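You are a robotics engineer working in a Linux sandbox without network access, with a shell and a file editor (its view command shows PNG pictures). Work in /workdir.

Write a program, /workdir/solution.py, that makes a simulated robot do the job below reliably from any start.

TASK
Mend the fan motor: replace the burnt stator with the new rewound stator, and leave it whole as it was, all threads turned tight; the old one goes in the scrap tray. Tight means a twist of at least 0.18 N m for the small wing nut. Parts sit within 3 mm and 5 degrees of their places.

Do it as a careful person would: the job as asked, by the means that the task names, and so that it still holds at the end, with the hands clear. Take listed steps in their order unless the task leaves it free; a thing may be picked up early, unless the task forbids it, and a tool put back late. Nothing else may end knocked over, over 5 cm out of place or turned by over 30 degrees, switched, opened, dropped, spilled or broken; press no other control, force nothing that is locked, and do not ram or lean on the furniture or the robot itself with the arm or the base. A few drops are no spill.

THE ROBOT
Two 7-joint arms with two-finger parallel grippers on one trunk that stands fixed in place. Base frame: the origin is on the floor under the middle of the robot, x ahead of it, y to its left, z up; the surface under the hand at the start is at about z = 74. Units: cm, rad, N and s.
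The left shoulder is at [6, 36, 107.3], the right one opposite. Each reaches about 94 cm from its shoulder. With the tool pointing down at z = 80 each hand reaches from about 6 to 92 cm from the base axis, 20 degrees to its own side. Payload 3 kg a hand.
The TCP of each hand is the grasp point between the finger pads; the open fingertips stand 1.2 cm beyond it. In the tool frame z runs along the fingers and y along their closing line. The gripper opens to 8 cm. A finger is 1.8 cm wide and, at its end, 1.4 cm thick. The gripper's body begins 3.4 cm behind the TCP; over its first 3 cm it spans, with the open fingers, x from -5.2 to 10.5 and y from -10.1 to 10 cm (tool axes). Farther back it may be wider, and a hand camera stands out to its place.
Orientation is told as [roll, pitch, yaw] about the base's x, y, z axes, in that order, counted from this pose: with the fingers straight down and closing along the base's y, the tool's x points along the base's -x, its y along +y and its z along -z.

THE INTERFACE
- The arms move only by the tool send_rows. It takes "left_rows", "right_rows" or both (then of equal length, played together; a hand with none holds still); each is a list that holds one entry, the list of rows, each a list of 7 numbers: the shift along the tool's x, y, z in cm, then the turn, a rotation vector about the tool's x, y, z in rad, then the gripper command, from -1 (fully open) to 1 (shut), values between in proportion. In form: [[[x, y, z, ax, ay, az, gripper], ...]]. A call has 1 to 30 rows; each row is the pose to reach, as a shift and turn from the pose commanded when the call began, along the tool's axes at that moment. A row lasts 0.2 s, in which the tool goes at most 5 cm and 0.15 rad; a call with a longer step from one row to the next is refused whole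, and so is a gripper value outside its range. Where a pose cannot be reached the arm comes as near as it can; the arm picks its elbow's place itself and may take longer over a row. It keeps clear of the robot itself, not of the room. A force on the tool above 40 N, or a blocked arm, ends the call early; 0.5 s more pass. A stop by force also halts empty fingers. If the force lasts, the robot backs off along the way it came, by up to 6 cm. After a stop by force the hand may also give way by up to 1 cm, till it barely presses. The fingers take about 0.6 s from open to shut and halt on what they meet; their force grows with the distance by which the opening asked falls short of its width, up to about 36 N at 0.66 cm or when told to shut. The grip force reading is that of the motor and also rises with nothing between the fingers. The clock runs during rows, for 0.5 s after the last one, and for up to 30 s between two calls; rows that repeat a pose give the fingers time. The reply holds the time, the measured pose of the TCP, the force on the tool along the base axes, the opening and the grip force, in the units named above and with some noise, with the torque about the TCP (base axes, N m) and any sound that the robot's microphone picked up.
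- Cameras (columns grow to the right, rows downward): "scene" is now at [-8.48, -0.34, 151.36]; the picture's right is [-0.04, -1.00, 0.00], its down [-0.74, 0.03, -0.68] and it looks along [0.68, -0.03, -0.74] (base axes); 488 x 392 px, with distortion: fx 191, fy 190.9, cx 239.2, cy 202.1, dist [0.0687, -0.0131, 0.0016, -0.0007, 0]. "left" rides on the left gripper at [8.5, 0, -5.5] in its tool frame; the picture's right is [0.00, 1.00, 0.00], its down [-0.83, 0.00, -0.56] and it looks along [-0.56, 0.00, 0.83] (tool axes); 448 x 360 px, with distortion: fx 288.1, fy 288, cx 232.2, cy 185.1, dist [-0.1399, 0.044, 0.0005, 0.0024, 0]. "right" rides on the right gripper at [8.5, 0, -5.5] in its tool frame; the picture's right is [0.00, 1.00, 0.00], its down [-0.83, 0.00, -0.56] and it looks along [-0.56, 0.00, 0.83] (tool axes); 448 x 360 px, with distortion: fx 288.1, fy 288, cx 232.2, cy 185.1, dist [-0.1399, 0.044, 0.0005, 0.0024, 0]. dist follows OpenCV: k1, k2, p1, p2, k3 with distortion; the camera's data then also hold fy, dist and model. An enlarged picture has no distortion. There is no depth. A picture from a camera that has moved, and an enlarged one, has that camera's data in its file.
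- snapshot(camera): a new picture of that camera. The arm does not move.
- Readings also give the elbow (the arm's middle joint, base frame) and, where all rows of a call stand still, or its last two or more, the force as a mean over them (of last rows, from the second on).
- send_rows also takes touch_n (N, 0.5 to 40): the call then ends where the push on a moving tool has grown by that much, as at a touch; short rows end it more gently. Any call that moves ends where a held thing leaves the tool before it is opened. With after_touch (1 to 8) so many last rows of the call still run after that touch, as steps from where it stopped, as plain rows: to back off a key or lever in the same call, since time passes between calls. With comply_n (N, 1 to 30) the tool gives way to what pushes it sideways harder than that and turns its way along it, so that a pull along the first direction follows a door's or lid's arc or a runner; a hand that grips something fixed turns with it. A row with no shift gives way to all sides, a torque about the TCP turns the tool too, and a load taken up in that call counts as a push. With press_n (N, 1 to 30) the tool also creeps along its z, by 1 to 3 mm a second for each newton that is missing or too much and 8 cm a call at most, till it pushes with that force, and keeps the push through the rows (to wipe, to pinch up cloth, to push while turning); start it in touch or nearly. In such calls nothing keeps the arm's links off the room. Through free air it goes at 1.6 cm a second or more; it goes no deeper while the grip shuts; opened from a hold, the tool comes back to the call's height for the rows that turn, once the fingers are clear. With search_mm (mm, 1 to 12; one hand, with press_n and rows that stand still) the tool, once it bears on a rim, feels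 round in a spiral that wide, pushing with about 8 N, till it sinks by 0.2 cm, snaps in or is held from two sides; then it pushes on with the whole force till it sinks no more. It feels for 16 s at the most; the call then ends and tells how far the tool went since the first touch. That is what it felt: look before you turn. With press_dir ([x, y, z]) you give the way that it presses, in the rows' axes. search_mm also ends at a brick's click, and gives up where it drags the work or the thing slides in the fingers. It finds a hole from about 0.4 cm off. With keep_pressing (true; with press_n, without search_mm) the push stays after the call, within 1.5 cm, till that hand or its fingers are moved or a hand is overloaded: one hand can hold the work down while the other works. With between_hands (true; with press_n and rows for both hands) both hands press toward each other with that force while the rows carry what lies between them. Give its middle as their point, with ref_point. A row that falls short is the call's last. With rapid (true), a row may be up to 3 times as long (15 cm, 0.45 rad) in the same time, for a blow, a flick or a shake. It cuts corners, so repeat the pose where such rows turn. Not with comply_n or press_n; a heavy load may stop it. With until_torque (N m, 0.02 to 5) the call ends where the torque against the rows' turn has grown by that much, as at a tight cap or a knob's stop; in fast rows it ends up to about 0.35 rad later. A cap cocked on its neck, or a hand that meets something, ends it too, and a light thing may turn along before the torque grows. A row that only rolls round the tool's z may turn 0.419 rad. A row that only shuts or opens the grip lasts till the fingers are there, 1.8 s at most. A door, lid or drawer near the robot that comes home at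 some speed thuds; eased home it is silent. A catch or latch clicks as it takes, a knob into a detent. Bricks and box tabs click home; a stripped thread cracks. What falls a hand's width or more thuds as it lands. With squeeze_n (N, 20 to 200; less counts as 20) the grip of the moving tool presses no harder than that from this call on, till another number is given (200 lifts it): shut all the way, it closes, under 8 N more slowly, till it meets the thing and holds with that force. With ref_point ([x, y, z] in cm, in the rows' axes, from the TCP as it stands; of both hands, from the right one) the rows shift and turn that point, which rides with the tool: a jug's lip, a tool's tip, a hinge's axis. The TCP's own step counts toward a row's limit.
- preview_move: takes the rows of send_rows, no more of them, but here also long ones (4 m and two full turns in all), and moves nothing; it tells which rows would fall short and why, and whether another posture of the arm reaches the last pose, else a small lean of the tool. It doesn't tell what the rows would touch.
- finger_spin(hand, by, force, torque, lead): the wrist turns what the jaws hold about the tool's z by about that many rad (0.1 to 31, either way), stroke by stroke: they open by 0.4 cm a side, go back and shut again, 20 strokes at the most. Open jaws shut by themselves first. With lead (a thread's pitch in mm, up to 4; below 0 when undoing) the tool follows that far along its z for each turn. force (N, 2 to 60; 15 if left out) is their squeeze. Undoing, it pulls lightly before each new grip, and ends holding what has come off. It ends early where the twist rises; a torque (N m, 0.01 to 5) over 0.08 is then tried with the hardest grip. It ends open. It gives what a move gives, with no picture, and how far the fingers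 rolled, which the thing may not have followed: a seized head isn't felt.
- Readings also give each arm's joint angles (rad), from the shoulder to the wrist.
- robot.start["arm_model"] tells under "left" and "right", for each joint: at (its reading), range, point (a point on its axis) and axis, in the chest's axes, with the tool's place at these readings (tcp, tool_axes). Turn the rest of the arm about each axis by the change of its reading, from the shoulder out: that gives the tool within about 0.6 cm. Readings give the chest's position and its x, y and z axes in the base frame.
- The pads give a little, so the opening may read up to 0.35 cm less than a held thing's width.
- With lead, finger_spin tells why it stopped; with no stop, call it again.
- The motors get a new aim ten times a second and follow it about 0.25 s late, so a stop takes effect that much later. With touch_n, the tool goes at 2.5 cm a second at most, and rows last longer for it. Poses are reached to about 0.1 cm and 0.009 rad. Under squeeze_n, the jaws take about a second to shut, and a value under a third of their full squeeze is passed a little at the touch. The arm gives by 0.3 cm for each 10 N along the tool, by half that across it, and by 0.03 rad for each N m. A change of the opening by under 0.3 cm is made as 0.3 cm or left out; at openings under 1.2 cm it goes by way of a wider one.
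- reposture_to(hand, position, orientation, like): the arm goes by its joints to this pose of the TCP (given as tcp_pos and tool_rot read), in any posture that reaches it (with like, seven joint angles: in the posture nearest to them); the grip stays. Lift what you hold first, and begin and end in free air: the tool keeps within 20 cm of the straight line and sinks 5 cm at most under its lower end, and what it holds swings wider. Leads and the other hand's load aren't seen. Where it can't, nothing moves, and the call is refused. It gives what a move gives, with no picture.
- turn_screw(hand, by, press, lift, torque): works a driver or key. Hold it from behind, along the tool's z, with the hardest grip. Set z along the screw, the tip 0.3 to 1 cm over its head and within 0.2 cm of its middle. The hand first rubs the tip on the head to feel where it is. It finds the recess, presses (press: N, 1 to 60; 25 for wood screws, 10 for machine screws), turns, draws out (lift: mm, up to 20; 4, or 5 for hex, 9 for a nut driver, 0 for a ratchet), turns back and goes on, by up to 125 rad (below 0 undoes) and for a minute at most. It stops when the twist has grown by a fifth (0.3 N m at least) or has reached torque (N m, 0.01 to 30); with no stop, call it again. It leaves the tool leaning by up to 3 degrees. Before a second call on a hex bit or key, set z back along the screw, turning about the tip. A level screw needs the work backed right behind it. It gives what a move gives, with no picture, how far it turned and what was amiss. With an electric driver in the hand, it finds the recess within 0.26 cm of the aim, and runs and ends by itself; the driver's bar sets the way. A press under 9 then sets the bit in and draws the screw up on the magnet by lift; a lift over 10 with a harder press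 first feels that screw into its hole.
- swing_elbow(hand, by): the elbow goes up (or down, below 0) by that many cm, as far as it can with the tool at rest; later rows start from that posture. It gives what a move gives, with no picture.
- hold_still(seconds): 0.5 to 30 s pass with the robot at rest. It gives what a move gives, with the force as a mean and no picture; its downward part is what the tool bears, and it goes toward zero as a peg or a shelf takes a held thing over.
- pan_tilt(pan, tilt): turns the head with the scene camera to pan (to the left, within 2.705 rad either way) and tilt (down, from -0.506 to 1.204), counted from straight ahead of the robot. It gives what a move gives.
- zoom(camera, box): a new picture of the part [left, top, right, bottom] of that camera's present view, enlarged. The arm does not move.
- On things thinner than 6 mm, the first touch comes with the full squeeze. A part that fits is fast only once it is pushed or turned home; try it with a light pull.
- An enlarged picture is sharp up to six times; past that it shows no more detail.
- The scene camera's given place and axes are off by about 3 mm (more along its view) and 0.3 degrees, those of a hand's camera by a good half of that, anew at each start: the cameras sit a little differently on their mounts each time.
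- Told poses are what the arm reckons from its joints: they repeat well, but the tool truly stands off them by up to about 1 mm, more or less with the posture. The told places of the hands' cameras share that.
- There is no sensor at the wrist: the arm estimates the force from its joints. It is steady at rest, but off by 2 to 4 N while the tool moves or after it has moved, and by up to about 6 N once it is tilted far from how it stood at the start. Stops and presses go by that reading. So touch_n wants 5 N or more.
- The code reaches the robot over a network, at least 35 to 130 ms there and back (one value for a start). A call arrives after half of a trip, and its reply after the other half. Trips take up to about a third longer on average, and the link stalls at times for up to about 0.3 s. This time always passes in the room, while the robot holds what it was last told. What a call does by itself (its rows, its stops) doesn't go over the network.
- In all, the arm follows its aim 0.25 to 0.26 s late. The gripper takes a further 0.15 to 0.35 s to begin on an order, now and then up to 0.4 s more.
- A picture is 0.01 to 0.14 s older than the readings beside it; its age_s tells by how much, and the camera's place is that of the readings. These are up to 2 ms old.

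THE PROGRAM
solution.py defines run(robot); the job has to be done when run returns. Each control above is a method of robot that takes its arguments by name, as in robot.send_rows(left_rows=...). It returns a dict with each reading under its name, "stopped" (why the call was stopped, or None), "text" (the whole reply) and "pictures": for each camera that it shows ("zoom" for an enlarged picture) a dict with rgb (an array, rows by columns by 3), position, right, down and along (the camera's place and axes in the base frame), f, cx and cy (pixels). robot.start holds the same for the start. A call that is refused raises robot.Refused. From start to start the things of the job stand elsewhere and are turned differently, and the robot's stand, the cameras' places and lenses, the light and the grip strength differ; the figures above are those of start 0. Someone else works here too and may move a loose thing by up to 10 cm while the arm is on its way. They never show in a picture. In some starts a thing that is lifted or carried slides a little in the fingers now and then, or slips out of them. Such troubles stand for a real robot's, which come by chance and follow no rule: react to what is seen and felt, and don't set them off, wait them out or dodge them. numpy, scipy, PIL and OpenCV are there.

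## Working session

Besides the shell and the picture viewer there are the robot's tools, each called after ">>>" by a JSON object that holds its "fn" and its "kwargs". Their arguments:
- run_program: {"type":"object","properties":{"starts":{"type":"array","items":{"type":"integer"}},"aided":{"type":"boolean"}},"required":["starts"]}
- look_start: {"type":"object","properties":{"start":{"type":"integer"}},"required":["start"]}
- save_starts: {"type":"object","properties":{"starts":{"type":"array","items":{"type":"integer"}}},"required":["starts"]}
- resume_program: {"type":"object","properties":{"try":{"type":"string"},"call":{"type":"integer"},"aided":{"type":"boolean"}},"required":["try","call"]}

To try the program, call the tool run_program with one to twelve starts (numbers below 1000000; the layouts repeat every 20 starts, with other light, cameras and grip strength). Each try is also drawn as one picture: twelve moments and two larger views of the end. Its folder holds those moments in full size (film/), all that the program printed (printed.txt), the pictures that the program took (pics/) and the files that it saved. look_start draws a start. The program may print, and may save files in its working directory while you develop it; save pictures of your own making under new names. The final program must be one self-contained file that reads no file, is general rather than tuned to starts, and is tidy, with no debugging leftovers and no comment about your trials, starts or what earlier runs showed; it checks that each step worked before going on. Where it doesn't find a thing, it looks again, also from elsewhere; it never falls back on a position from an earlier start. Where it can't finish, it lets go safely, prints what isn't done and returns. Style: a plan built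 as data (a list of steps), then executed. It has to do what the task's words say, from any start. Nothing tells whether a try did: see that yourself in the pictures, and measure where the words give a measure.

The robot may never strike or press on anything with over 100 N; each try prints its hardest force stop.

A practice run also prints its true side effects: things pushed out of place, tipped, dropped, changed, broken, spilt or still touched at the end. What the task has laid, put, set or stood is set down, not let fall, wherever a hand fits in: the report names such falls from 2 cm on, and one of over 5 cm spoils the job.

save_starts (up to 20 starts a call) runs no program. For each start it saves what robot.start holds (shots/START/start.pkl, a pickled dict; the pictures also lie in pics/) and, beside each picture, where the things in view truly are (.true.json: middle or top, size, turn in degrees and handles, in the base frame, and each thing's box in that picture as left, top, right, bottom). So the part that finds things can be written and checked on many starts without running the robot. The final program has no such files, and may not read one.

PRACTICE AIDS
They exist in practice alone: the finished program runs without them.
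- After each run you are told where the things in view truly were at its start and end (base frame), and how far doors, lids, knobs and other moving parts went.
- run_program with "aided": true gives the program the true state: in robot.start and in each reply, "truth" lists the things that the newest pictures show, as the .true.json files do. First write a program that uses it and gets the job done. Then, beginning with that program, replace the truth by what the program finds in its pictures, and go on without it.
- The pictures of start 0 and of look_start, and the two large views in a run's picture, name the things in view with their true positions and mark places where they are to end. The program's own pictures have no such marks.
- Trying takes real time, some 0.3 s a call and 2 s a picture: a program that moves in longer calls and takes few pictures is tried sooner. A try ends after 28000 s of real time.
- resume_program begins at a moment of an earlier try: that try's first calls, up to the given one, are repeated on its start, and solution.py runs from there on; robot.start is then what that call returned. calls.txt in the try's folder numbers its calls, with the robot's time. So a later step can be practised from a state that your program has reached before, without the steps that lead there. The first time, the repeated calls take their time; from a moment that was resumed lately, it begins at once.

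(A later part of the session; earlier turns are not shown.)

```bash
cd /workdir && sed -n 460,910p src/d_job.py
```

```text
        arm = self.look_over(cover.pose.p, 23)
        if not self.measure(arm, cover, Spread(2.5, 2.0, 1, 60)):
            raise Trouble('the cover is not seen from above')
        self.table = cover.pose.p[2] - cover.shape.seat
        motor = upright(level(cover.pose.p) + up(self.table), wrap(cover.pose.yaw, 0, 120 * DEG))
        parts = {'housing': 'housing', 'burnt stator': 'stator', 'bearing': 'bearing', 'thrust ring': 'ring', 'cover': 'cover',
                 'capacitor': 'capacitor', **dict.fromkeys(NUTS, 'nut')}
        for name, kind in parts.items():
            aside = STUD_RADIUS * toward(STUD_ANGLES[NUTS.index(name)]) if kind == 'nut' else 0
            self.places[name] = upright(aside + up(SHAPES[kind].seat))
            self.add(name, kind, motor @ self.places[name], True).spread = RESTING
        if not self.measure(arm, self.things['capacitor'], Spread(3.5, 0.3, 3, 180)):
            raise Trouble('the capacitor is not seen')

    def survey_bench(self):
        self.places.pop('rewound stator', None)
        tray, stator = self.discover('tray', 'tray', 0.0), self.discover('rewound stator', 'stator', 1.0)
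        self.inspect(tray, FLAT)
        self.inspect(stator)
        if stator.pose.p[2] > self.table + 0.9:
            self.add('block', 'block', upright(level(stator.pose.p) + up(self.table)))
        self.clear_hands()
        self.places['rewound stator'] = self.places['burnt stator']
        for number, point in enumerate(blobs(self.oddities(self.head, self.others(None))[1], 4, 2)):
            self.add(f'lump {number}', 'lump', upright(point + up(self.table)))

    def note_turn(self, name):
        """Notes from close by which way a part points, so as to put it back the same way."""
        thing = self.things[name]
        self.approach(thing, self.spots)
        self.places[name] = upright(self.places[name].p, thing.pose.yaw - self.housing.pose.yaw)

    # ---- the wing nuts

    def nut_hand(self, nut):
        """An arm, and the yaw at which its fingers close along the rim of the cover at that stud."""
        place = self.place_of(nut)
        outward = np.arctan2(*(place.p - self.housing.pose.p)[1::-1])
        options = []
        for arm in self.arms:
            for middle in (outward, outward + np.pi):
                poses = [self.wrench_pose(place, middle + turn) for turn in (0, -SWING, SWING)]
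                efforts = [self.effort(arm, pose) for pose in poses]
                if max(efforts) < np.inf:
                    options.append((efforts[0] / 4 + norm(level(place.p - arm.shoulder)) / 10, arm, middle, poses))
        for _, arm, middle, poses in sorted(options, key=first):
            if self.reaches(arm, poses):
                return arm, middle
        raise Trouble(f'no hand can work the {nut.name}')

    def see_stud(self, arm, nut, kind, guess, spread, others):
        """Measures a nut or its bare stud, and learns from it how the motor is turned."""
        pose = self.eyes[arm].measure(kind, guess, spread, others)
        if pose:
            seen, thought = (point - self.housing.pose.p for point in (pose.p, self.place_of(nut).p))
            self.move_motor(self.housing.pose.turned(np.cross(thought, seen)[2] / STUD_RADIUS ** 2))
        return pose

    def see_nut(self, arm, nut, middle):
        """Measures a nut on its stud, from a side that shows its wings, and tells how high it sits."""
        heading, turns = nut.pose.yaw, self.turns[nut.name]
        for yaw in sorted(middle + vec(0, -55, 55) * DEG, key=lambda yaw: max(abs(np.cos(yaw - heading)), 0.6)):
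            self.travel(arm, hand_pose(self.place_of(nut).p + up(6.2), yaw), nut.shape.opening)
            self.see_motor(arm, SHIFTED)
            pose = self.see_stud(arm, nut, 'nut', upright(self.place_of(nut).p + up(PITCH * turns), heading), SPUN, self.others(nut))
            if pose:
                nut.pose = pose
                self.turns[nut.name] = min(turns + wrap(pose.yaw - heading, 0, np.pi) / (2 * np.pi), THREAD) if turns else 0.0
                return pose.p[2] - self.table
        self.find(nut)
        raise Trouble(f'the {nut.name} is not seen on its stud')

    def crank(self, arm, nut, yaw, angle):
        """Runs the nut along its thread, with the shut fingers circling the stud behind a wing."""
        way, stud = np.sign(angle), nut.pose.p
        wing = wrap(nut.pose.yaw, 0, np.pi)
        start, end = wing - way * 90 * DEG, wing + angle - way * 60 * DEG
        path = []
        for phase in np.linspace(start, end, int(abs(end - start) / (30 * DEG)) + 2):
            radii = np.linspace(1, 3.2, 111)
            beyond = np.maximum(radii[:, None] * abs(toward(phase - yaw))[:2] - (0.9, 1.4), 0)
            radius = radii[np.argmax(norm(beyond) >= 1.0)]
            rise = NUT_SEAT + PITCH * np.clip(self.turns[nut.name] + (phase - start) / (2 * np.pi), 0, THREAD)
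            path.append(hand_pose(level(stud) + radius * toward(phase) + up(self.table + rise + 2.05), yaw))
        arm.opening = 0
        arm.go(path[0].moved(up(4.5)))
        arm.go(path[0], 1.2)
        self.turns[nut.name] = min(self.turns[nut.name] + angle / (2 * np.pi), THREAD)
        nut.pose = upright(level(stud) + up(path[-1].p[2] - 2.05), wing + angle)
        arm.follow(path[1:] + [path[-1], path[-1].moved(up(2))])

    def wrench_pose(self, nut_pose, yaw):
        """The fingers flat on the wings, with the hand leaning outward so that it swings over the shaft."""
        outward = level(nut_pose.p - self.housing.pose.p)
        lean = spin(8 * DEG * np.cross(up(1), outward / norm(outward)))
        return Pose(nut_pose.p + up(1.3), lean) @ hand_pose(up(0.85), yaw)

    def wrench(self, name, angle, step, limit=np.inf):
        """Turns the nut in steps, by that angle or till the twist reaches the limit. Tells whether it did reach it."""
        nut, way = self.things[name], np.sign(angle)
        arm, middle = self.nut_hand(nut)
        self.see_nut(arm, nut, middle)
        idle, twists, rest = [], [], abs(angle)
        while rest > 0:
            yaw = wrap(nut.pose.yaw, middle - way * (SWING - 90 * DEG), np.pi)
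            grip = self.wrench_pose(nut.pose, yaw)
            if not idle:
                for turn in (24, 16, 8, 0):
                    arm.follow(arm.route(arm.pose, self.wrench_pose(nut.pose, yaw + way * turn * DEG).moved(up(2 + turn / 16)), 4, 8 * DEG)[1:])
                    idle.append(arm.twist)
            arm.follow(arm.route(arm.pose, grip, 0.8, 8 * DEG)[1:])
            arm.settle(grip, 0.07)
            arm.set_fingers(0)
            if not 0.15 < arm.width < 1.0:
                raise Trouble(f'the fingers do not lie flat on the {name}')
            stroke = min(rest, SWING - way * (yaw - middle))
            for turn in np.linspace(0, stroke, max(int(np.ceil(stroke / step - 0.01)), 1) + 1)[1:]:
                pose = self.wrench_pose(nut.pose, yaw + way * turn)
                arm.follow(arm.route(arm.pose, pose, 1, 8 * DEG)[1:] + [pose])
                twists.append(-way * (arm.twist - np.mean(idle)))
                tight = twists[-1] > limit + 0.25 or sum(twists[-3:]) > 3 * limit
                if tight:
                    break
            nut.pose = upright(nut.pose.p, yaw + way * turn)
            self.turns[name] += way * turn / (2 * np.pi)
            arm.set_fingers(nut.shape.opening)
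            rest = 0 if tight else rest - stroke
        arm.shift(up(2.5))
        return tight

    def slacken(self, name):
        self.wrench(name, 120 * DEG, 60 * DEG)

    def unscrew(self, name):
        nut = self.things[name]
        if not nut.mounted:
            return self.take_off(name)
        arm, middle = self.nut_hand(nut)
        height = self.see_nut(arm, nut, middle)
        for _ in range(3):
            turns = np.ceil(max(THREAD - self.turns[name], (NUT_FREE - height) / PITCH, 2))
            self.crank(arm, nut, middle, 2 * np.pi * turns + (middle + 70 * DEG - nut.pose.yaw) % np.pi)
            height = self.see_nut(arm, nut, middle)
            yaw = wrap(nut.pose.yaw + 90 * DEG, middle, np.pi)
            if height > NUT_FREE - 0.2 and abs(yaw - middle) < 60 * DEG:
                self.pick_up(arm, nut, nut.pose.inv() @ hand_pose(nut.pose @ vec(*nut.shape.grip), yaw))
                return self.lay_aside(arm)
        raise Trouble(f'the {name} does not come up its stud')

    def start_nut(self, arm, nut, middle):
        """Sets the nut on the end of its stud."""
        def on_stud(_):
            return [(0.0, upright(self.place_of(nut).p + up(NUT_FREE - NUT_SEAT), middle + turn * DEG)) for turn in (-145, 35)]

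        _, hold, target = self.approach(nut, on_stud, [arm])
        self.pick_up(arm, nut, hold)
        height = self.table + STUD_TOP + 0.5
        self.travel(arm, upright(level(target.p) + up(height + 2), target.yaw) @ arm.hold)
        self.see_motor(arm, SHIFTED)
        arm.go(upright(level(self.place_of(nut).p) + up(height + 0.7), target.yaw) @ arm.hold, 1.0)
        stud = self.see_stud(arm, nut, 'stud', self.place_of(nut), Spread(1.0, 0.15, 0.5, 0), [nut])
        if not stud:
            raise Trouble(f'the stud for the {nut.name} is not seen')
        seat = upright(level(stud.p) + up(target.p[2]), target.yaw)
        self.line_up(arm, seat, height)
        nut.mounted, self.turns[nut.name] = True, THREAD
        self.lower_onto(arm, seat, 0.1)
        self.release(arm)

    def screw_on(self, name):
        """Puts the nut on and runs it down onto the cover."""
        nut = self.things[name]
        arm, middle = self.nut_hand(nut)
        if not nut.mounted:
            self.start_nut(arm, nut, middle)
        if self.turns[name] > 1:
            if self.see_nut(arm, nut, middle) > NUT_FREE + 0.25:
                nut.mounted = False
                raise Trouble(f'the {name} does not sit on its stud')
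            self.crank(arm, nut, middle, -2 * np.pi * (self.turns[name] - 0.5))
        self.wrench(name, -2 * np.pi * max(self.turns[name] - 0.03, 0.02), 25 * DEG, 0.2)

    def tighten(self, name):
        if not self.wrench(name, -6 * np.pi, 6 * DEG, 0.3):
            raise Trouble(f'the {name} does not come tight')
        if self.things[name].pose.p[2] > self.table + NUT_SEAT + 0.35:
            raise Trouble(f'the {name} is tight above its seat')

    # ---- the bearing

    def pulling_hands(self, bearing):
        """The arm and the pose that pull the bearing, and the pose in which the other arm holds the stator down."""
        stator = self.things['burnt stator']
        terrain = self.terrain(0.6, [bearing, stator, self.housing])
        for arm in self.arms:
            yaw = self.housing.pose.yaw + arm.sign * 90 * DEG
            pull = hand_pose(bearing.pose.p + up(1.05), yaw, LEAN)
            push = hand_pose(stator.pose.p + up(CORE_TOP + 1.5) - 4.25 * toward(yaw), yaw, -40 * DEG)
            room = terrain.overlap(np.vstack([pull @ hand_points(bearing.shape.opening), push @ hand_points(0)])) < 0
            if room and self.reaches(arm, [pull.moved(up(8)), pull]) and self.reaches(self.other(arm), [push.moved(up(8)), push]):
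                return arm, pull, push
        raise Trouble('there is no room for both hands at the bearing')

    def pull_off(self, name):
        """Draws the bearing up the shaft while the other hand holds the stator down."""
        bearing = self.things[name]
        if not bearing.mounted:
            return self.take_off(name)
        self.see_motor(self.look_over(bearing.pose.p, 21))
        arm, pull, push = self.pulling_hands(bearing)
        helper, away, hold = self.other(arm), up(0.8) - toward(pull.yaw), bearing.pose.inv() @ pull
        if not self.look_down_on(arm, bearing, hold):
            raise Trouble('the bearing is not where it was')
        self.travel(helper, push.moved(12 * away + up(4)), 0)
        helper.home, home = helper.pose, helper.home
        try:
            self.travel(arm, (bearing.pose @ hold).moved(up(self.hover(bearing))))
            arm.go((bearing.pose @ hold).moved(up(2.5)), 1.5)
            helper.follow([push.moved(4 * away + up(0.8)), push.moved(up(0.8))], 1.5)
            helper.go(push.moved(up(-0.8)), 0.3, touch_n=6)
            self.grasp(arm, bearing, hold)
            self.draw_up(arm, bearing)
        finally:
            helper.home = home
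            helper.follow([helper.pose.moved(up(0.8)), helper.pose.moved(12 * away + up(1.5))], 2.0)
        self.lay_aside(arm)

    def slide(self, arm, bearing, poses, **options):
        """Moves the bearing along the shaft, and sees how far it has followed the fingers."""
        arm.load = None
        try:
            stopped = arm.follow(poses, 0.4, 0.145, 3.0, **options)
        except Trouble:
            stopped = True
        if self.grips_now(arm, bearing):
            bearing.pose = upright((arm.pose @ arm.hold.inv()).p, bearing.pose.yaw)
        if not self.measure(arm, bearing, SLIDING):
            raise Trouble('the bearing is not seen on the shaft')
        arm.hold = bearing.pose.inv() @ arm.pose
        return stopped

    def regrip(self, arm, bearing, height):
        arm.ease()
        arm.set_fingers(bearing.shape.opening)
        self.shut_on(arm, bearing, hand_pose(bearing.pose.p + up(height), arm.pose.yaw, LEAN))

    def draw_up(self, arm, bearing):
        """Pulls in short strokes, twisting to and fro, and takes a new hold where the fingers slip."""
        top, axis, yaw = self.table + bearing.shape.entry, level(arm.pose.p), arm.pose.yaw
        for _ in range(30):
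            start = hand_pose(axis + up(arm.pose.p[2]), yaw, LEAN)
            self.slide(arm, bearing, [start.moved(up(0.05 * k)).turned(8 * DEG * np.sin(k * np.pi / 2)) for k in range(1, 25)])
            if self.grips_now(arm, bearing) and bearing.pose.p[2] > top + 0.2:
                bearing.mounted = False
                return arm.take(bearing)
            if not self.grips_now(arm, bearing) or arm.hold.p[2] > 1.55:
                self.regrip(arm, bearing, 1.05)
        raise Trouble('the bearing does not come off')

    def start_bearing(self, bearing):
        """Gets the bearing onto the end of the shaft, or a new hold on it where it is on already."""
        if bearing.mounted:
            arm, hold, _ = self.approach(bearing, self.seats)
            self.grasp(arm, bearing, hold)
            return arm
        arm, _ = self.bring_over_seat(bearing)
        top = self.table + bearing.shape.entry
        arm.shift(up(-1.3), 0.25, touch_n=7)
        if (arm.pose @ arm.hold.inv()).p[2] > top - 0.25:
            arm.press(12, 3, search_mm=3)
        self.check_load(arm)
        if bearing.pose.p[2] > top - 0.25:
            raise Trouble('the bearing does not start on the shaft')
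        return arm

    def push_on(self, name):
        """Fits the bearing, which drags on the shaft all the way down."""
        bearing = self.things[name]
        arm = self.start_bearing(bearing)
        seat, axis = self.place_of(bearing).p[2], level(arm.pose.p)
        for _ in range(16):
            before = bearing.pose.p[2]
            goal = Pose(axis + up(arm.pose.p[2] - min(before - seat + 0.7, 1.4)), arm.pose.R)
            stopped = self.slide(arm, bearing, [goal], touch_n=float(np.clip(28 - arm.force[2], 8, 28)))
            if bearing.pose.p[2] < seat + 0.25 and (stopped or bearing.pose.p[2] > before - 0.1):
                break
            if not self.grips_now(arm, bearing) or arm.hold.p[2] < 1.2:
                self.regrip(arm, bearing, bearing.shape.grip[2])
        arm.ease()
        arm.take(bearing)
        self.leave_seated(arm)

    # ---- the other parts

    def take_off(self, name):
        thing = self.things[name]
        arm, hold, _ = self.approach(thing, self.spots)
        self.pick_up(arm, thing, hold)
        self.lay_aside(arm)

    def scrap(self, name):
        stator, tray = self.things[name], self.things['tray']

        def in_tray(_):
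            return [(0.0, upright(tray.pose.p + up(0.4), turn * DEG)) for turn in range(0, 360, 15)]

        arm, hold, target = self.approach(stator, in_tray)
        self.pick_up(arm, stator, hold)
        for _ in range(3):
            self.travel(arm, (target @ arm.hold).moved(up(4.5)))
            if not self.measure(arm, tray, FLAT):
                self.find(tray)
            if norm(level(tray.pose.p - target.p)) < 0.8:
                break
            _, _, target = self.choose(stator, in_tray(stator), [(arm, arm.hold)])
        self.set_down(arm, target)
        if norm(level(stator.pose.p - tray.pose.p)) > 3.5 or stator.pose.p[2] > self.table + 1.5:
            raise Trouble('the burnt stator is not in the tray')

    def seats(self, thing):
        """The thing's place in the motor, in each of the turns that it may have there."""
        place = self.place_of(thing)
        turns = [0.0] if thing.kind in ('cover', 'capacitor') else np.arange(-180, 180, 15) * DEG
        return [(0.0, place.turned(turn)) for turn in turns]

    def see_seat(self, arm, thing, pose):
        """Measures the motor and the shaft with the hand turned as it will be for fitting the thing."""
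        self.travel(arm, Pose(level(pose.p) + up(self.table + 21), pose.R))
        self.see_motor(arm)
        if thing.kind != 'stator' and not self.measure(arm, self.things['rewound stator']):
            raise Trouble('the shaft is not seen')

    def seat_of(self, thing, yaw):
        """The thing's place as the shaft stands now."""
        place = self.place_of(thing)
        axis = place.p if thing.kind == 'stator' else self.things['rewound stator'].pose @ up(SHAFT_TOP)
        return upright(level(axis) + up(place.p[2]), place.yaw if thing.kind in ('cover', 'capacitor') else yaw)

    def line_up(self, arm, seat, height):
        """Holds the load upright and right over its seat."""
        for _ in range(3):
            goal = Pose(level(seat.p) + up(height), seat.R) @ arm.hold
            arm.go(goal, 1.0)
            arm.settle(goal)
            self.check_load(arm)
            if norm(level(arm.load.pose.p - seat.p)) < 0.06 and arm.load.pose.gap(seat)[1] < 0.7 * DEG:
                return

    def lower_onto(self, arm, seat, depth):
        """Lowers the load to that height over its seat, feeling for the way in where it meets a rim."""
        for newtons in (10, 12, 16, None):
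            short = (arm.pose @ arm.hold.inv()).p[2] - seat.p[2] - depth
            arm.shift(up(-short - 0.25), 0.35, touch_n=7)
            if (arm.pose @ arm.hold.inv()).p[2] < seat.p[2] + depth + 0.2:
                return
            if newtons:
                arm.press(newtons, 3, search_mm=3)
                self.check_load(arm)
        raise Trouble(f'the {arm.load.name} does not go home')

    def bring_over_seat(self, thing):
        if thing.pose.tilt > 40 * DEG:
            self.approach(thing, self.seats)
        arm, hold, target = self.choose(thing, self.seats(thing), self.grips(thing, self.arms))
        self.see_seat(arm, thing, target @ hold)
        arm, hold, target = self.approach(thing, self.seats)
        self.pick_up(arm, thing, hold)
        seat = self.seat_of(thing, target.yaw)
        height = self.table + thing.shape.entry + 0.5
        self.travel(arm, Pose(level(seat.p) + up(height + 0.7), seat.R) @ arm.hold)
        self.line_up(arm, seat, height)
        thing.mounted = True
        return arm, seat

    def leave_seated(self, arm):
        """Lets the load go, and checks that it sits in its place."""
        thing = arm.load
        if not self.release(arm):
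            raise Trouble(f'the {thing.name} is not seen in the motor')
        off = thing.pose.p - self.place_of(thing).p
        if abs(off[2]) > 0.3 or norm(level(off)) > 0.5 or thing.pose.tilt > 3 * DEG:
            raise Trouble(f'the {thing.name} does not sit in its place')

    def fit(self, name):
        thing = self.things[name]
        if thing.mounted:
            self.take_off(name)
        arm, seat = self.bring_over_seat(thing)
        self.lower_onto(arm, seat, 0)
        self.leave_seated(arm)

    def stand_down(self):
        self.free_hands()
        self.clear_hands()


# ---------------------------------------------------------------- the plan

PLAN = [
    (Job.prepare,),
    (Job.discover, 'leaflet', 'leaflet', 0.0),
    (Job.survey_motor,),
    (Job.survey_bench,),
    (Job.note_turn, 'capacitor'),
    (Job.take_off, 'capacitor'),
    *[(Job.slacken, NUTS[k]) for k in (1, 0, 2)],
    *[(Job.unscrew, NUTS[k]) for k in (2, 0, 1)],
    (Job.take_off, 'cover'),
    (Job.take_off, 'thrust ring'),
    (Job.pull_off, 'bearing'),
    (Job.scrap, 'burnt stator'),
    (Job.fit, 'rewound stator'),
    (Job.push_on, 'bearing'),
    (Job.fit, 'thrust ring'),
    (Job.fit, 'cover'),
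    *[(Job.screw_on, NUTS[k]) for k in (1, 0, 2)],
    *[(Job.tighten, NUTS[k]) for k in (2, 0, 1, 1, 0, 2)],
    (Job.fit, 'capacitor'),
    (Job.clear_hands,),
]


def title(step):
    return ' '.join([step[0].__name__.replace('_', ' '), *step[1:2]])


def attempt(job, step, tries=7):
    for number in range(tries):
        try:
            if number:
                job.recover()
            step[0](job, *step[1:])
            return True
        except Trouble as trouble:
            print(f'{title(step)}: {trouble}')
    return False


def run(robot):
    job = Job(robot)
    for number, step in enumerate(PLAN):
        if not attempt(job, step):
            attempt(job, (Job.stand_down,), 2)
            print('Not done: ' + '; '.join(title(step) for step in PLAN[number:]))
            return
        print(f'done: {title(step)}')
```

```bash
cd /workdir && cat src/x_check.py dev/build.sh dev/resume.py dev/ed.py dev/lg.sh dev/moved.py; cat /tmp/exp1.py
```

```text
# ---- development only: logging, comparing with the truth, recording pictures
import pickle, builtins, time, traceback
STOP=None; INJECT={}; KEEP=True
NAMES={'housing':['motor housing'],'capacitor':['clip-on capacitor'],'cover':['top cover'],'ring':['thrust ring'],'bearing':['upper bearing'],'stator':['burnt stator','rewound stator'],'tray':['scrap tray'],'leaflet':['motor leaflet'],'nut':['small wing nut'],'stud':['motor housing']}
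MID={'housing':(0,0,6.0),'stator':(0,0,5.85),'bearing':(0,0,.55),'ring':(0,0,.35),'cover':(0.93,0,2.5),'capacitor':(1.72,0,2.6),'nut':(0,0,.9),'tray':(0,0,1.5),'leaflet':(9.65,0,13.3),'stud':(0,0,0)}
LOOKS=[]; LAST={}; NC=[0]; SEEN={}
_LOG=open('log.txt','w')
np.set_printoptions(precision=2,suppress=True,linewidth=200)
def print(*a):
    builtins.print(*a,file=_LOG,flush=True)
    if not str(a[0]).startswith((' ','done')): builtins.print(' '.join(map(str,a))[:160])
_call=Link.call
def call(self,name,**k):
    NC[0]+=1; r=_call(self,name,**k); LAST['clock']=r.get('clock',LAST.get('clock'))
    if name=='zoom':
        LAST['zoom']=r
        for t in r.get('truth',[]):
            if 'nut' in t['name']: continue
            o=SEEN.get(t['name']); SEEN[t['name']]=t
    if name=='preview_move' and 'every row' not in r['text']: print('      PREVIEW',r['text'][:150])
    if r.get('sound') or 'thud' in r['text'] or 'crack' in r['text']: print('      SOUND',r.get('clock'),[l for l in r['text'].splitlines() if 'sound' in l.lower()])
    return r
Link.call=call
_look=Camera.look
def look(self,points,others=()):
    v=_look(self,points,others); LAST['view']=v
    pic=dict(LAST['zoom']['pictures']['zoom'])
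    pic['rgb']=cv2.imencode('.png',pic['rgb'])[1] if KEEP else None
    LOOKS.append(dict(cam=self.name,pic=pic,eye=v.pose.p,screens=[(p.p,p.R,s) for p,s in v.screens],truth=LAST['zoom'].get('truth'),clock=LAST['clock'],tag='look'))
    return v
Camera.look=look
_locate=locate
def locate(view,outline,guess,spread):
    r=_locate(view,outline,guess,spread); LAST['fit']=r; return r
_scan=scan
def scan(*a):
    r=_scan(*a); LAST['fit']=r; return r
def versus(kind,pose):
    T=[t for t in LAST['zoom'].get('truth') or [] if t['name'] in NAMES[kind]]
    if not T or kind=='stud': return ''
    c=pose@vec(*MID[kind]); t=min(T,key=lambda t:norm(vec(*t['centre'])-c)); 
    if 'foot_top_z' in t: t=dict(t,centre=[*t['centre'][:2],(t['centre'][2]+np.mean(t['foot_top_z']))/2])
    yaw=(t['yaw']+(0 if kind in('nut','capacitor') else 90))*DEG
    dy=wrap(pose.yaw-yaw,0,OUTLINES[kind].period)/DEG if OUTLINES[kind].period and kind!='stator' else 0
    e=c-t['centre']
    return f" ERR {e} yaw {dy:.1f} truetilt {t['tilt']}"+(' BAD' if norm(e)>0.45 else '')
def logged(f,tag):
    def g(self,kind,*a):
        t0=time.process_time(); res=f(self,kind,*a); score,raw=res[0],LAST['fit'][1]; pose=res[1] if score>OUTLINES[kind].least else None; guess=a[0].p if tag=='measure' else a[0]
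        LOOKS[-1].update(tag=tag,kind=kind,score=score,p=raw.p,R=raw.R,ok=bool(pose),args=[(x.p,x.R) if isinstance(x,Pose) else vars(x) if isinstance(x,Spread) else x for x in a[:-1]])
        q=pose or raw
        print(f"   #{len(LOOKS)-1} {LAST['clock']} {self.name[0]} {tag} {kind} {'ok' if pose else 'NONE'} {score:.2f} p={q.p} yaw {q.yaw/DEG:.0f} tilt {raw.tilt/DEG:.1f} d={q.p-guess} {time.process_time()-t0:.1f}s"+(f" w={self.arm.width}" if self.arm else '')+versus(kind,q))
        return res
    return g
Camera.fit=logged(Camera.fit,'measure'); Camera.spot=logged(Camera.spot,'spot')
_calibrate=Camera.calibrate
def calibrate(self):
    o=self.offset; _calibrate(self); print('   calibrate',self.name,f"{LAST['fit'][0]:.2f}",self.offset-o)
Camera.calibrate=calibrate
_send=Arm.send
def send(self,poses,**o):
    try: return _send(self,poses,**o)
    finally:
        r=self.link.readings
        if r['stopped'] or 'press_n' in o: print(f"      {r['clock']} {self.side[0]} {list(o.items())[:1]} p={self.pose.p} yaw={self.pose.yaw/DEG:.1f} F={self.force} w={self.width}",(r['stopped'] or '')[:90])
Arm.send=send
_wrench=Job.wrench; TW=[]
def twist(self):
    TW.append(f"{self.pose.yaw/DEG:.0f}:{self.read('ft_torque')[2]:.2f}"+(f"w{self.width}" if 0.6<self.width<4 else ''))
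    return self.read('ft_torque')[2]
Arm.twist=property(twist)
def wrench(self,*a):
    try: return _wrench(self,*a)
    finally: print('   WRENCH',a[0],round(self.turns[a[0]],2),' '.join(TW)); TW.clear()
Job.wrench=wrench
_choose=Job.choose
def choose(self,thing,targets,ways):
    t0=time.process_time(); a,h,t=_choose(self,thing,targets,ways)
    print(f"   choose {thing.name} {a.side} yaw {(thing.pose@h).yaw/DEG:.0f} -> {t.p-level(self.housing.pose.p)} yaw {(t@h).yaw/DEG:.0f} {time.process_time()-t0:.1f}s")
    return a,h,t
Job.choose=choose
_room=Job.first_with_room
def first_with_room(self,thing,options):
    a,p=_room(self,thing,options); print(f"   upright {thing.name} {a.side} p={p.p} yaw {p.yaw/DEG:.0f} z={p.R[:,2]}"); return a,p
Job.first_with_room=first_with_room
def state(job):
    return dict(things={n:(t.kind,t.pose.p,t.pose.R,t.mounted) for n,t in job.things.items()},places={n:(p.p,p.R) for n,p in job.places.items()},turns=dict(job.turns),table=job.table,
                room=job.room,offsets=[job.eyes[a].offset for a in job.arms],opening=[a.opening for a in job.arms],calls=NC[0])
STATE=None; STEPS=None
def run(robot):
    STATES={}; begin=0
    if STATE: robot.start.update(robot.hold_still(seconds=0.5)); robot.start['pictures']={h:robot.snapshot(camera=h)['pictures'][h] for h in('left','right','scene')}
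    job=Job(robot); LAST['job']=job
    if STATE:
        begin=STATE['step']; job.places={n:Pose(*v) for n,v in STATE['places'].items()}
        for n,(k,p,R,m) in STATE['things'].items(): job.add(n,k,Pose(p,R),m).spread=RESTING
        job.turns,job.table,job.room=STATE['turns'],STATE['table'],STATE['room']
        for a,o,off in zip(job.arms,STATE['opening'],STATE['offsets']): a.opening=o; job.eyes[a].offset=off
    try:
        for number,step in list(enumerate(STEPS or PLAN))[0 if STEPS else begin:STOP]:
            STATES[number]=dict(state(job),step=number)
            if not attempt(job,step): attempt(job,(Job.stand_down,),2); print('Not done: '+title(step)); break
            print(f"done: {number} {title(step)} t={job.link.readings['clock']} calls={NC[0]}")
            if step[0] is Job.survey_bench: print('   table',job.table,{n:(*np.round(t.pose.p[:2]).astype(int).tolist(),round(t.pose.yaw/DEG)) for n,t in job.things.items() if not t.mounted})
        else: STATES[number+1]=dict(state(job),step=number+1)
    except Exception: print('ABORT',traceback.format_exc()[-150:]); print(' ',traceback.format_exc())
    finally: pickle.dump(LOOKS,open('looks.pkl','wb')); pickle.dump(STATES,open('states.pkl','wb'))
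#!/bin/sh
# build.sh final | check ['python line' ...]
cd /workdir
{ cat src/a_core.py; echo; echo; cat src/b_shapes.py; echo; echo; cat src/c_vision.py; echo; echo; cat src/d_job.py; } > solution.py
if [ "$1" = check ]; then cat src/x_check.py >> solution.py; shift; for l in "$@"; do echo "$l" >> solution.py; done; fi
python -m py_compile solution.py; python -m pyflakes solution.py 2>/dev/null | head
"""resume.py run step: append that run's job state to solution.py"""
import sys,pickle,base64
S=pickle.load(open(f'/workdir/runs/{sys.argv[1]}/states.pkl','rb'))[int(sys.argv[2])]
open('/workdir/solution.py','a').write(f"\nimport base64\nSTATE=pickle.loads(base64.b64decode({base64.b64encode(pickle.dumps(S))!r}))\n")
print('call',S['calls'])
A='/workdir/src/a_core.py'; V='/workdir/src/c_vision.py'; J='/workdir/src/d_job.py'; B='/workdir/src/b_shapes.py'; X='/workdir/src/x_check.py'
def sub(f,a,b):
    s=open(f).read(); assert s.count(a)==1,(f,a,s.count(a)); open(f,'w').write(s.replace(a,b))
def block(f,a,b,new):
    """replace from the start of a up to the start of b"""
    s=open(f).read(); assert s.count(a)==1,(f,a,s.count(a)); i=s.index(a); j=s.index(b,i+1); open(f,'w').write(s[:i]+new+s[j:])
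#!/bin/sh
# lg.sh run from-pattern lines [width]
grep -v PREVIEW /workdir/runs/$1/log.txt | sed -e 's/  */ /g' -e 's/\[ /[/g' -e 's/ \]/]/g' -e 's/stopped in row/row/' -e 's/ hand): the force on the tool/)/' -e 's/changed by as much.*/touch/' -e 's/passed its limit at \([0-9]* N\).*/LIMIT \1/' -e "s/\[('\([a-z_]*\)', \([0-9.]*\))\]/\1=\2/" -e 's/ measure / /' -e 's/ [0-9.]*s w=/ w=/' -e 's/truetilt/tt/' | awk -v p="$2" '$0~p{q=1} q' | head -$3 | cut -c1-${4:-170}
import sys,pickle,numpy as np
for run in sys.argv[1:]:
    L=pickle.load(open(f'/workdir/runs/{run}/looks.pkl','rb')); last={}
    for k,l in enumerate(L):
        for t in l['truth'] or []:
            if t['name'] in('rewound stator','scrap tray','stator rest block','motor leaflet'):
                o=last.get(t['name']); last[t['name']]=(k,l['clock'],t['centre'],t['tilt'])
                if o and np.linalg.norm(np.array(o[2])-t['centre'])>0.5 and (t['name']!='rewound stator' or t['centre'][2]<83.5 and o[2][2]<83.5): print(run,t['name'],o,'->',last[t['name']])
def report(self,arm,tag):
    h=self.other(arm); T={t['name']:t for t in LAST['zoom']['truth']}; s=T['burnt stator']; b=T['upper bearing']
    print(f"  {tag} Fp={arm.force} Fh={h.force} zh={h.pose.p[2]:.2f} zp={arm.pose.p[2]:.2f} w={arm.width} stator {s['centre']} yaw {s['yaw']} tilt {s['tilt']} bearing {b['centre'][2]} yaw {b['yaw']}")
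def draw_up(self, arm, bearing):
    top, axis, yaw = self.table + bearing.shape.entry, level(arm.pose.p), arm.pose.yaw
    h=self.other(arm)
    for name,press,rise,amp,per,n in VARIANTS:
        if press: h.press(press,6,keep_pressing=True)
        for _ in range(n):
            start = hand_pose(axis + up(arm.pose.p[2]), yaw, LEAN)
            tri=lambda k: np.arcsin(np.sin(k*2*np.pi/per))/(np.pi/2)
            self.slide(arm, bearing, [start.moved(up(rise * k)).turned(amp * DEG * tri(k)) for k in range(1, 25)])
            report(self,arm,name)
            if self.grips_now(arm, bearing) and bearing.pose.p[2] > top + 0.2:
                bearing.mounted = False
                return arm.take(bearing)
            if not self.grips_now(arm, bearing) or arm.hold.p[2] > 1.55:
                self.regrip(arm, bearing, 1.05)
    raise SystemError('end')
Job.draw_up=draw_up
STEPS=[(Job.pull_off,'bearing')]
```

```bash
cd /workdir && grep -v PREVIEW runs/031_start22/log.txt | cut -c1-230 | grep -v '#' | head -70; ls runs/031_start22 runs/031_start22/film
```

```text
      386.8 r [('touch_n', 6)] p=[53.62  0.71 82.06] yaw=91.0 F=[-1.2 -0.9  0.6] w=0.0 stopped in row 6 (right hand): the force on the tool changed by as much as was asked; the 
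  slow,touch Fp=[ 0.8 -2.6 -8.1] Fh=[-0.9 -0.5 -0.4] zh=82.03 zp=82.71 w=3.42 stator [53.4, 4.9, 82.9] yaw -85.0 tilt 1 bearing 81.9 yaw -88.0
  slow,touch Fp=[ 2.6 -3.2 -8.6] Fh=[ 0.4 -0.1  1.1] zh=82.02 zp=83.19 w=3.42 stator [53.5, 4.9, 82.9] yaw -85.0 tilt 1 bearing 82.2 yaw -87.0
  slow,touch Fp=[ 1.5 -1.6 -5.7] Fh=[0.1 0.7 0.7] zh=82.01 zp=83.73 w=3.3 stator [53.5, 4.9, 82.9] yaw -73.0 tilt 1 bearing 82.2 yaw -74.0
  slow16,touch Fp=[ 1.5 -3.  -8.7] Fh=[0.2 1.7 0.9] zh=82.05 zp=83.06 w=3.33 stator [53.4, 4.8, 83.0] yaw -71.0 tilt 2 bearing 82.5 yaw -75.0
  slow16,touch Fp=[ 3.  -1.9 -9.6] Fh=[0.1 0.5 1. ] zh=81.98 zp=83.47 w=3.33 stator [53.4, 4.9, 82.9] yaw -69.0 tilt 2 bearing 82.9 yaw -74.0
  slow16,touch Fp=[  1.8  -1.9 -11.3] Fh=[0.2 0.4 2.2] zh=82.01 zp=84.01 w=3.33 stator [53.5, 5.0, 82.9] yaw -68.0 tilt 1 bearing 83.4 yaw -74.0
      433.6 r [('press_n', 12)] p=[53.62  0.64 81.93] yaw=90.9 F=[-1.  -2.2 10.7] w=0.0 
      434.7 l [] p=[53.51  4.88 84.09] yaw=95.3 F=[ 2.8 -0.4 -4.6] w=3.33 stopped in row 3 (right hand): the force on the tool passed its limit at 40 N (the reading
  slow,press12 Fp=[ 2.8 -0.4 -4.6] Fh=[-1.6  0.5  1. ] zh=81.95 zp=84.09 w=3.33 stator [53.5, 4.9, 82.9] yaw -65.0 tilt 2 bearing 83.5 yaw -70.0
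  slow,press12 Fp=[ 3.  -2.7 -9.9] Fh=[-1.4  0.6  0.9] zh=81.95 zp=84.24 w=3.33 stator [53.3, 4.9, 82.9] yaw -65.0 tilt 2 bearing 83.7 yaw -75.0
  slow,press12 Fp=[  1.1  -2.9 -10.6] Fh=[-0.7  0.8  1.5] zh=81.95 zp=84.74 w=3.33 stator [53.5, 4.9, 82.9] yaw -65.0 tilt 2 bearing 84.2 yaw -74.0
  slow16,press12 Fp=[  2.4  -3.6 -11. ] Fh=[ 0.3 -0.2  0.6] zh=81.96 zp=85.25 w=3.33 stator [53.5, 5.0, 82.9] yaw -68.0 tilt 2 bearing 84.7 yaw -75.0
  slow16,press12 Fp=[ 1.2 -3.1 -9. ] Fh=[0.7 1.2 2.2] zh=81.97 zp=85.71 w=3.33 stator [53.4, 5.0, 82.9] yaw -72.0 tilt 1 bearing 85.2 yaw -74.0
  slow16,press12 Fp=[ 3.1 -4.9 -8.5] Fh=[-0.4  0.1  0.4] zh=81.96 zp=86.20 w=3.33 stator [53.4, 5.0, 82.9] yaw -78.0 tilt 2 bearing 85.7 yaw -74.0
      464.4 r [('press_n', 25)] p=[53.84  0.6  81.91] yaw=90.8 F=[-0.9  0.   1.9] w=0.0 stopped in row 6 (right hand): the force on the tool passed its limit at 40 N (the reading
pull off bearing: the right arm stopped: stopped in row 6 (right hand): the force on the tool passed its limit at 40 N (the readings are from
      504.5 r [('touch_n', 6)] p=[53.55  0.81 82.05] yaw=90.6 F=[-0.8  1.   3. ] w=0.0 stopped in row 5 (right hand): the force on the tool changed by as much as was asked; the 
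  slow,touch Fp=[ 2.6 -3.2 -8.8] Fh=[0.3 1.3 3.6] zh=82.01 zp=86.51 w=3.33 stator [53.4, 5.1, 82.9] yaw -70.0 tilt 1 bearing 85.9 yaw -73.0
  slow,touch Fp=[ 1.3 -2.8 -8.3] Fh=[ 0.2 -0.1  2.7] zh=82.02 zp=86.95 w=3.33 stator [53.4, 5.1, 82.9] yaw -74.0 tilt 1 bearing 86.4 yaw -74.0
  slow,touch Fp=[  3.3  -1.9 -10.8] Fh=[-0.4  0.8  2.2] zh=82.03 zp=87.43 w=3.33 stator [53.4, 5.1, 82.9] yaw -78.0 tilt 1 bearing 86.9 yaw -74.0
  slow16,touch Fp=[ 1.  -1.1 -9.9] Fh=[0.5 1.2 0.1] zh=82.00 zp=87.92 w=3.33 stator [53.3, 5.1, 82.9] yaw -94.0 tilt 1 bearing 87.3 yaw -73.0
  slow16,touch Fp=[ 2.6 -1.8 -9.4] Fh=[ 0.4 -0.5  2.2] zh=82.04 zp=88.47 w=3.33 stator [53.3, 5.1, 82.9] yaw -106.0 tilt 1 bearing 87.9 yaw -74.0
  slow16,touch Fp=[ 3.  -1.2 -6.9] Fh=[1.4 0.3 1.3] zh=82.01 zp=88.90 w=3.33 stator [53.4, 5.1, 82.9] yaw -122.0 tilt 1 bearing 88.3 yaw -73.0
      546.6 r [('press_n', 12)] p=[53.56  0.75 81.94] yaw=90.6 F=[-0.3 -1.1 12.2] w=0.0 
      547.4 l [] p=[53.35  5.07 88.94] yaw=91.5 F=[ 1.5 -1.1 -1.9] w=3.33 stopped in row 2 (right hand): the force on the tool passed its limit at 40 N (the reading
  slow,press12 Fp=[ 1.5 -1.1 -1.9] Fh=[1.2 0.5 1.5] zh=81.96 zp=88.94 w=3.33 stator [53.3, 5.1, 82.9] yaw -121.0 tilt 2 bearing 88.4 yaw -73.0
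  slow,press12 Fp=[ 1.8 -2.2 -8.8] Fh=[ 0.3 -0.3  1.2] zh=81.98 zp=89.18 w=3.33 stator [53.3, 5.1, 82.9] yaw -123.0 tilt 2 bearing 88.6 yaw -74.0
  slow,press12 Fp=[ 0.6 -1.4  0.6] Fh=[0.  1.4 3.7] zh=82.01 zp=89.90 w=3.33 stator [53.3, 5.2, 82.9] yaw -126.0 tilt 1 bearing 89.4 yaw -74.0
  slow16,press12 Fp=[ 2.9 -2.8  0.9] Fh=[0.8 0.  3.6] zh=82.01 zp=90.28 w=3.33 stator [53.3, 5.2, 82.9] yaw -125.0 tilt 1 bearing 89.8 yaw -74.0
   choose bearing left yaw 91 -> [-15.    40.    74.06] yaw 91 0.1s
      580.7 l [('touch_n', 6)] p=[38.44 45.31 75.52] yaw=91.1 F=[ 1.2 -1.1  1.2] w=3.33 stopped in row 7 (left hand): the force on the tool changed by as much as was asked; the c
done: 0 pull off bearing t=583.2 calls=112
runs/031_start22:
calls.txt
film
film.png
log.txt
looks.pkl
pics
printed.txt
solution.py
states.pkl

runs/031_start22/film:
00_0s.png
01_24s.png
02_56s.png
03_80s.png
04_105s.png
05_136s.png
06_186s.png
07_242s.png
08_301s.png
09_372s.png
10_490s.png
11_583s.png
```

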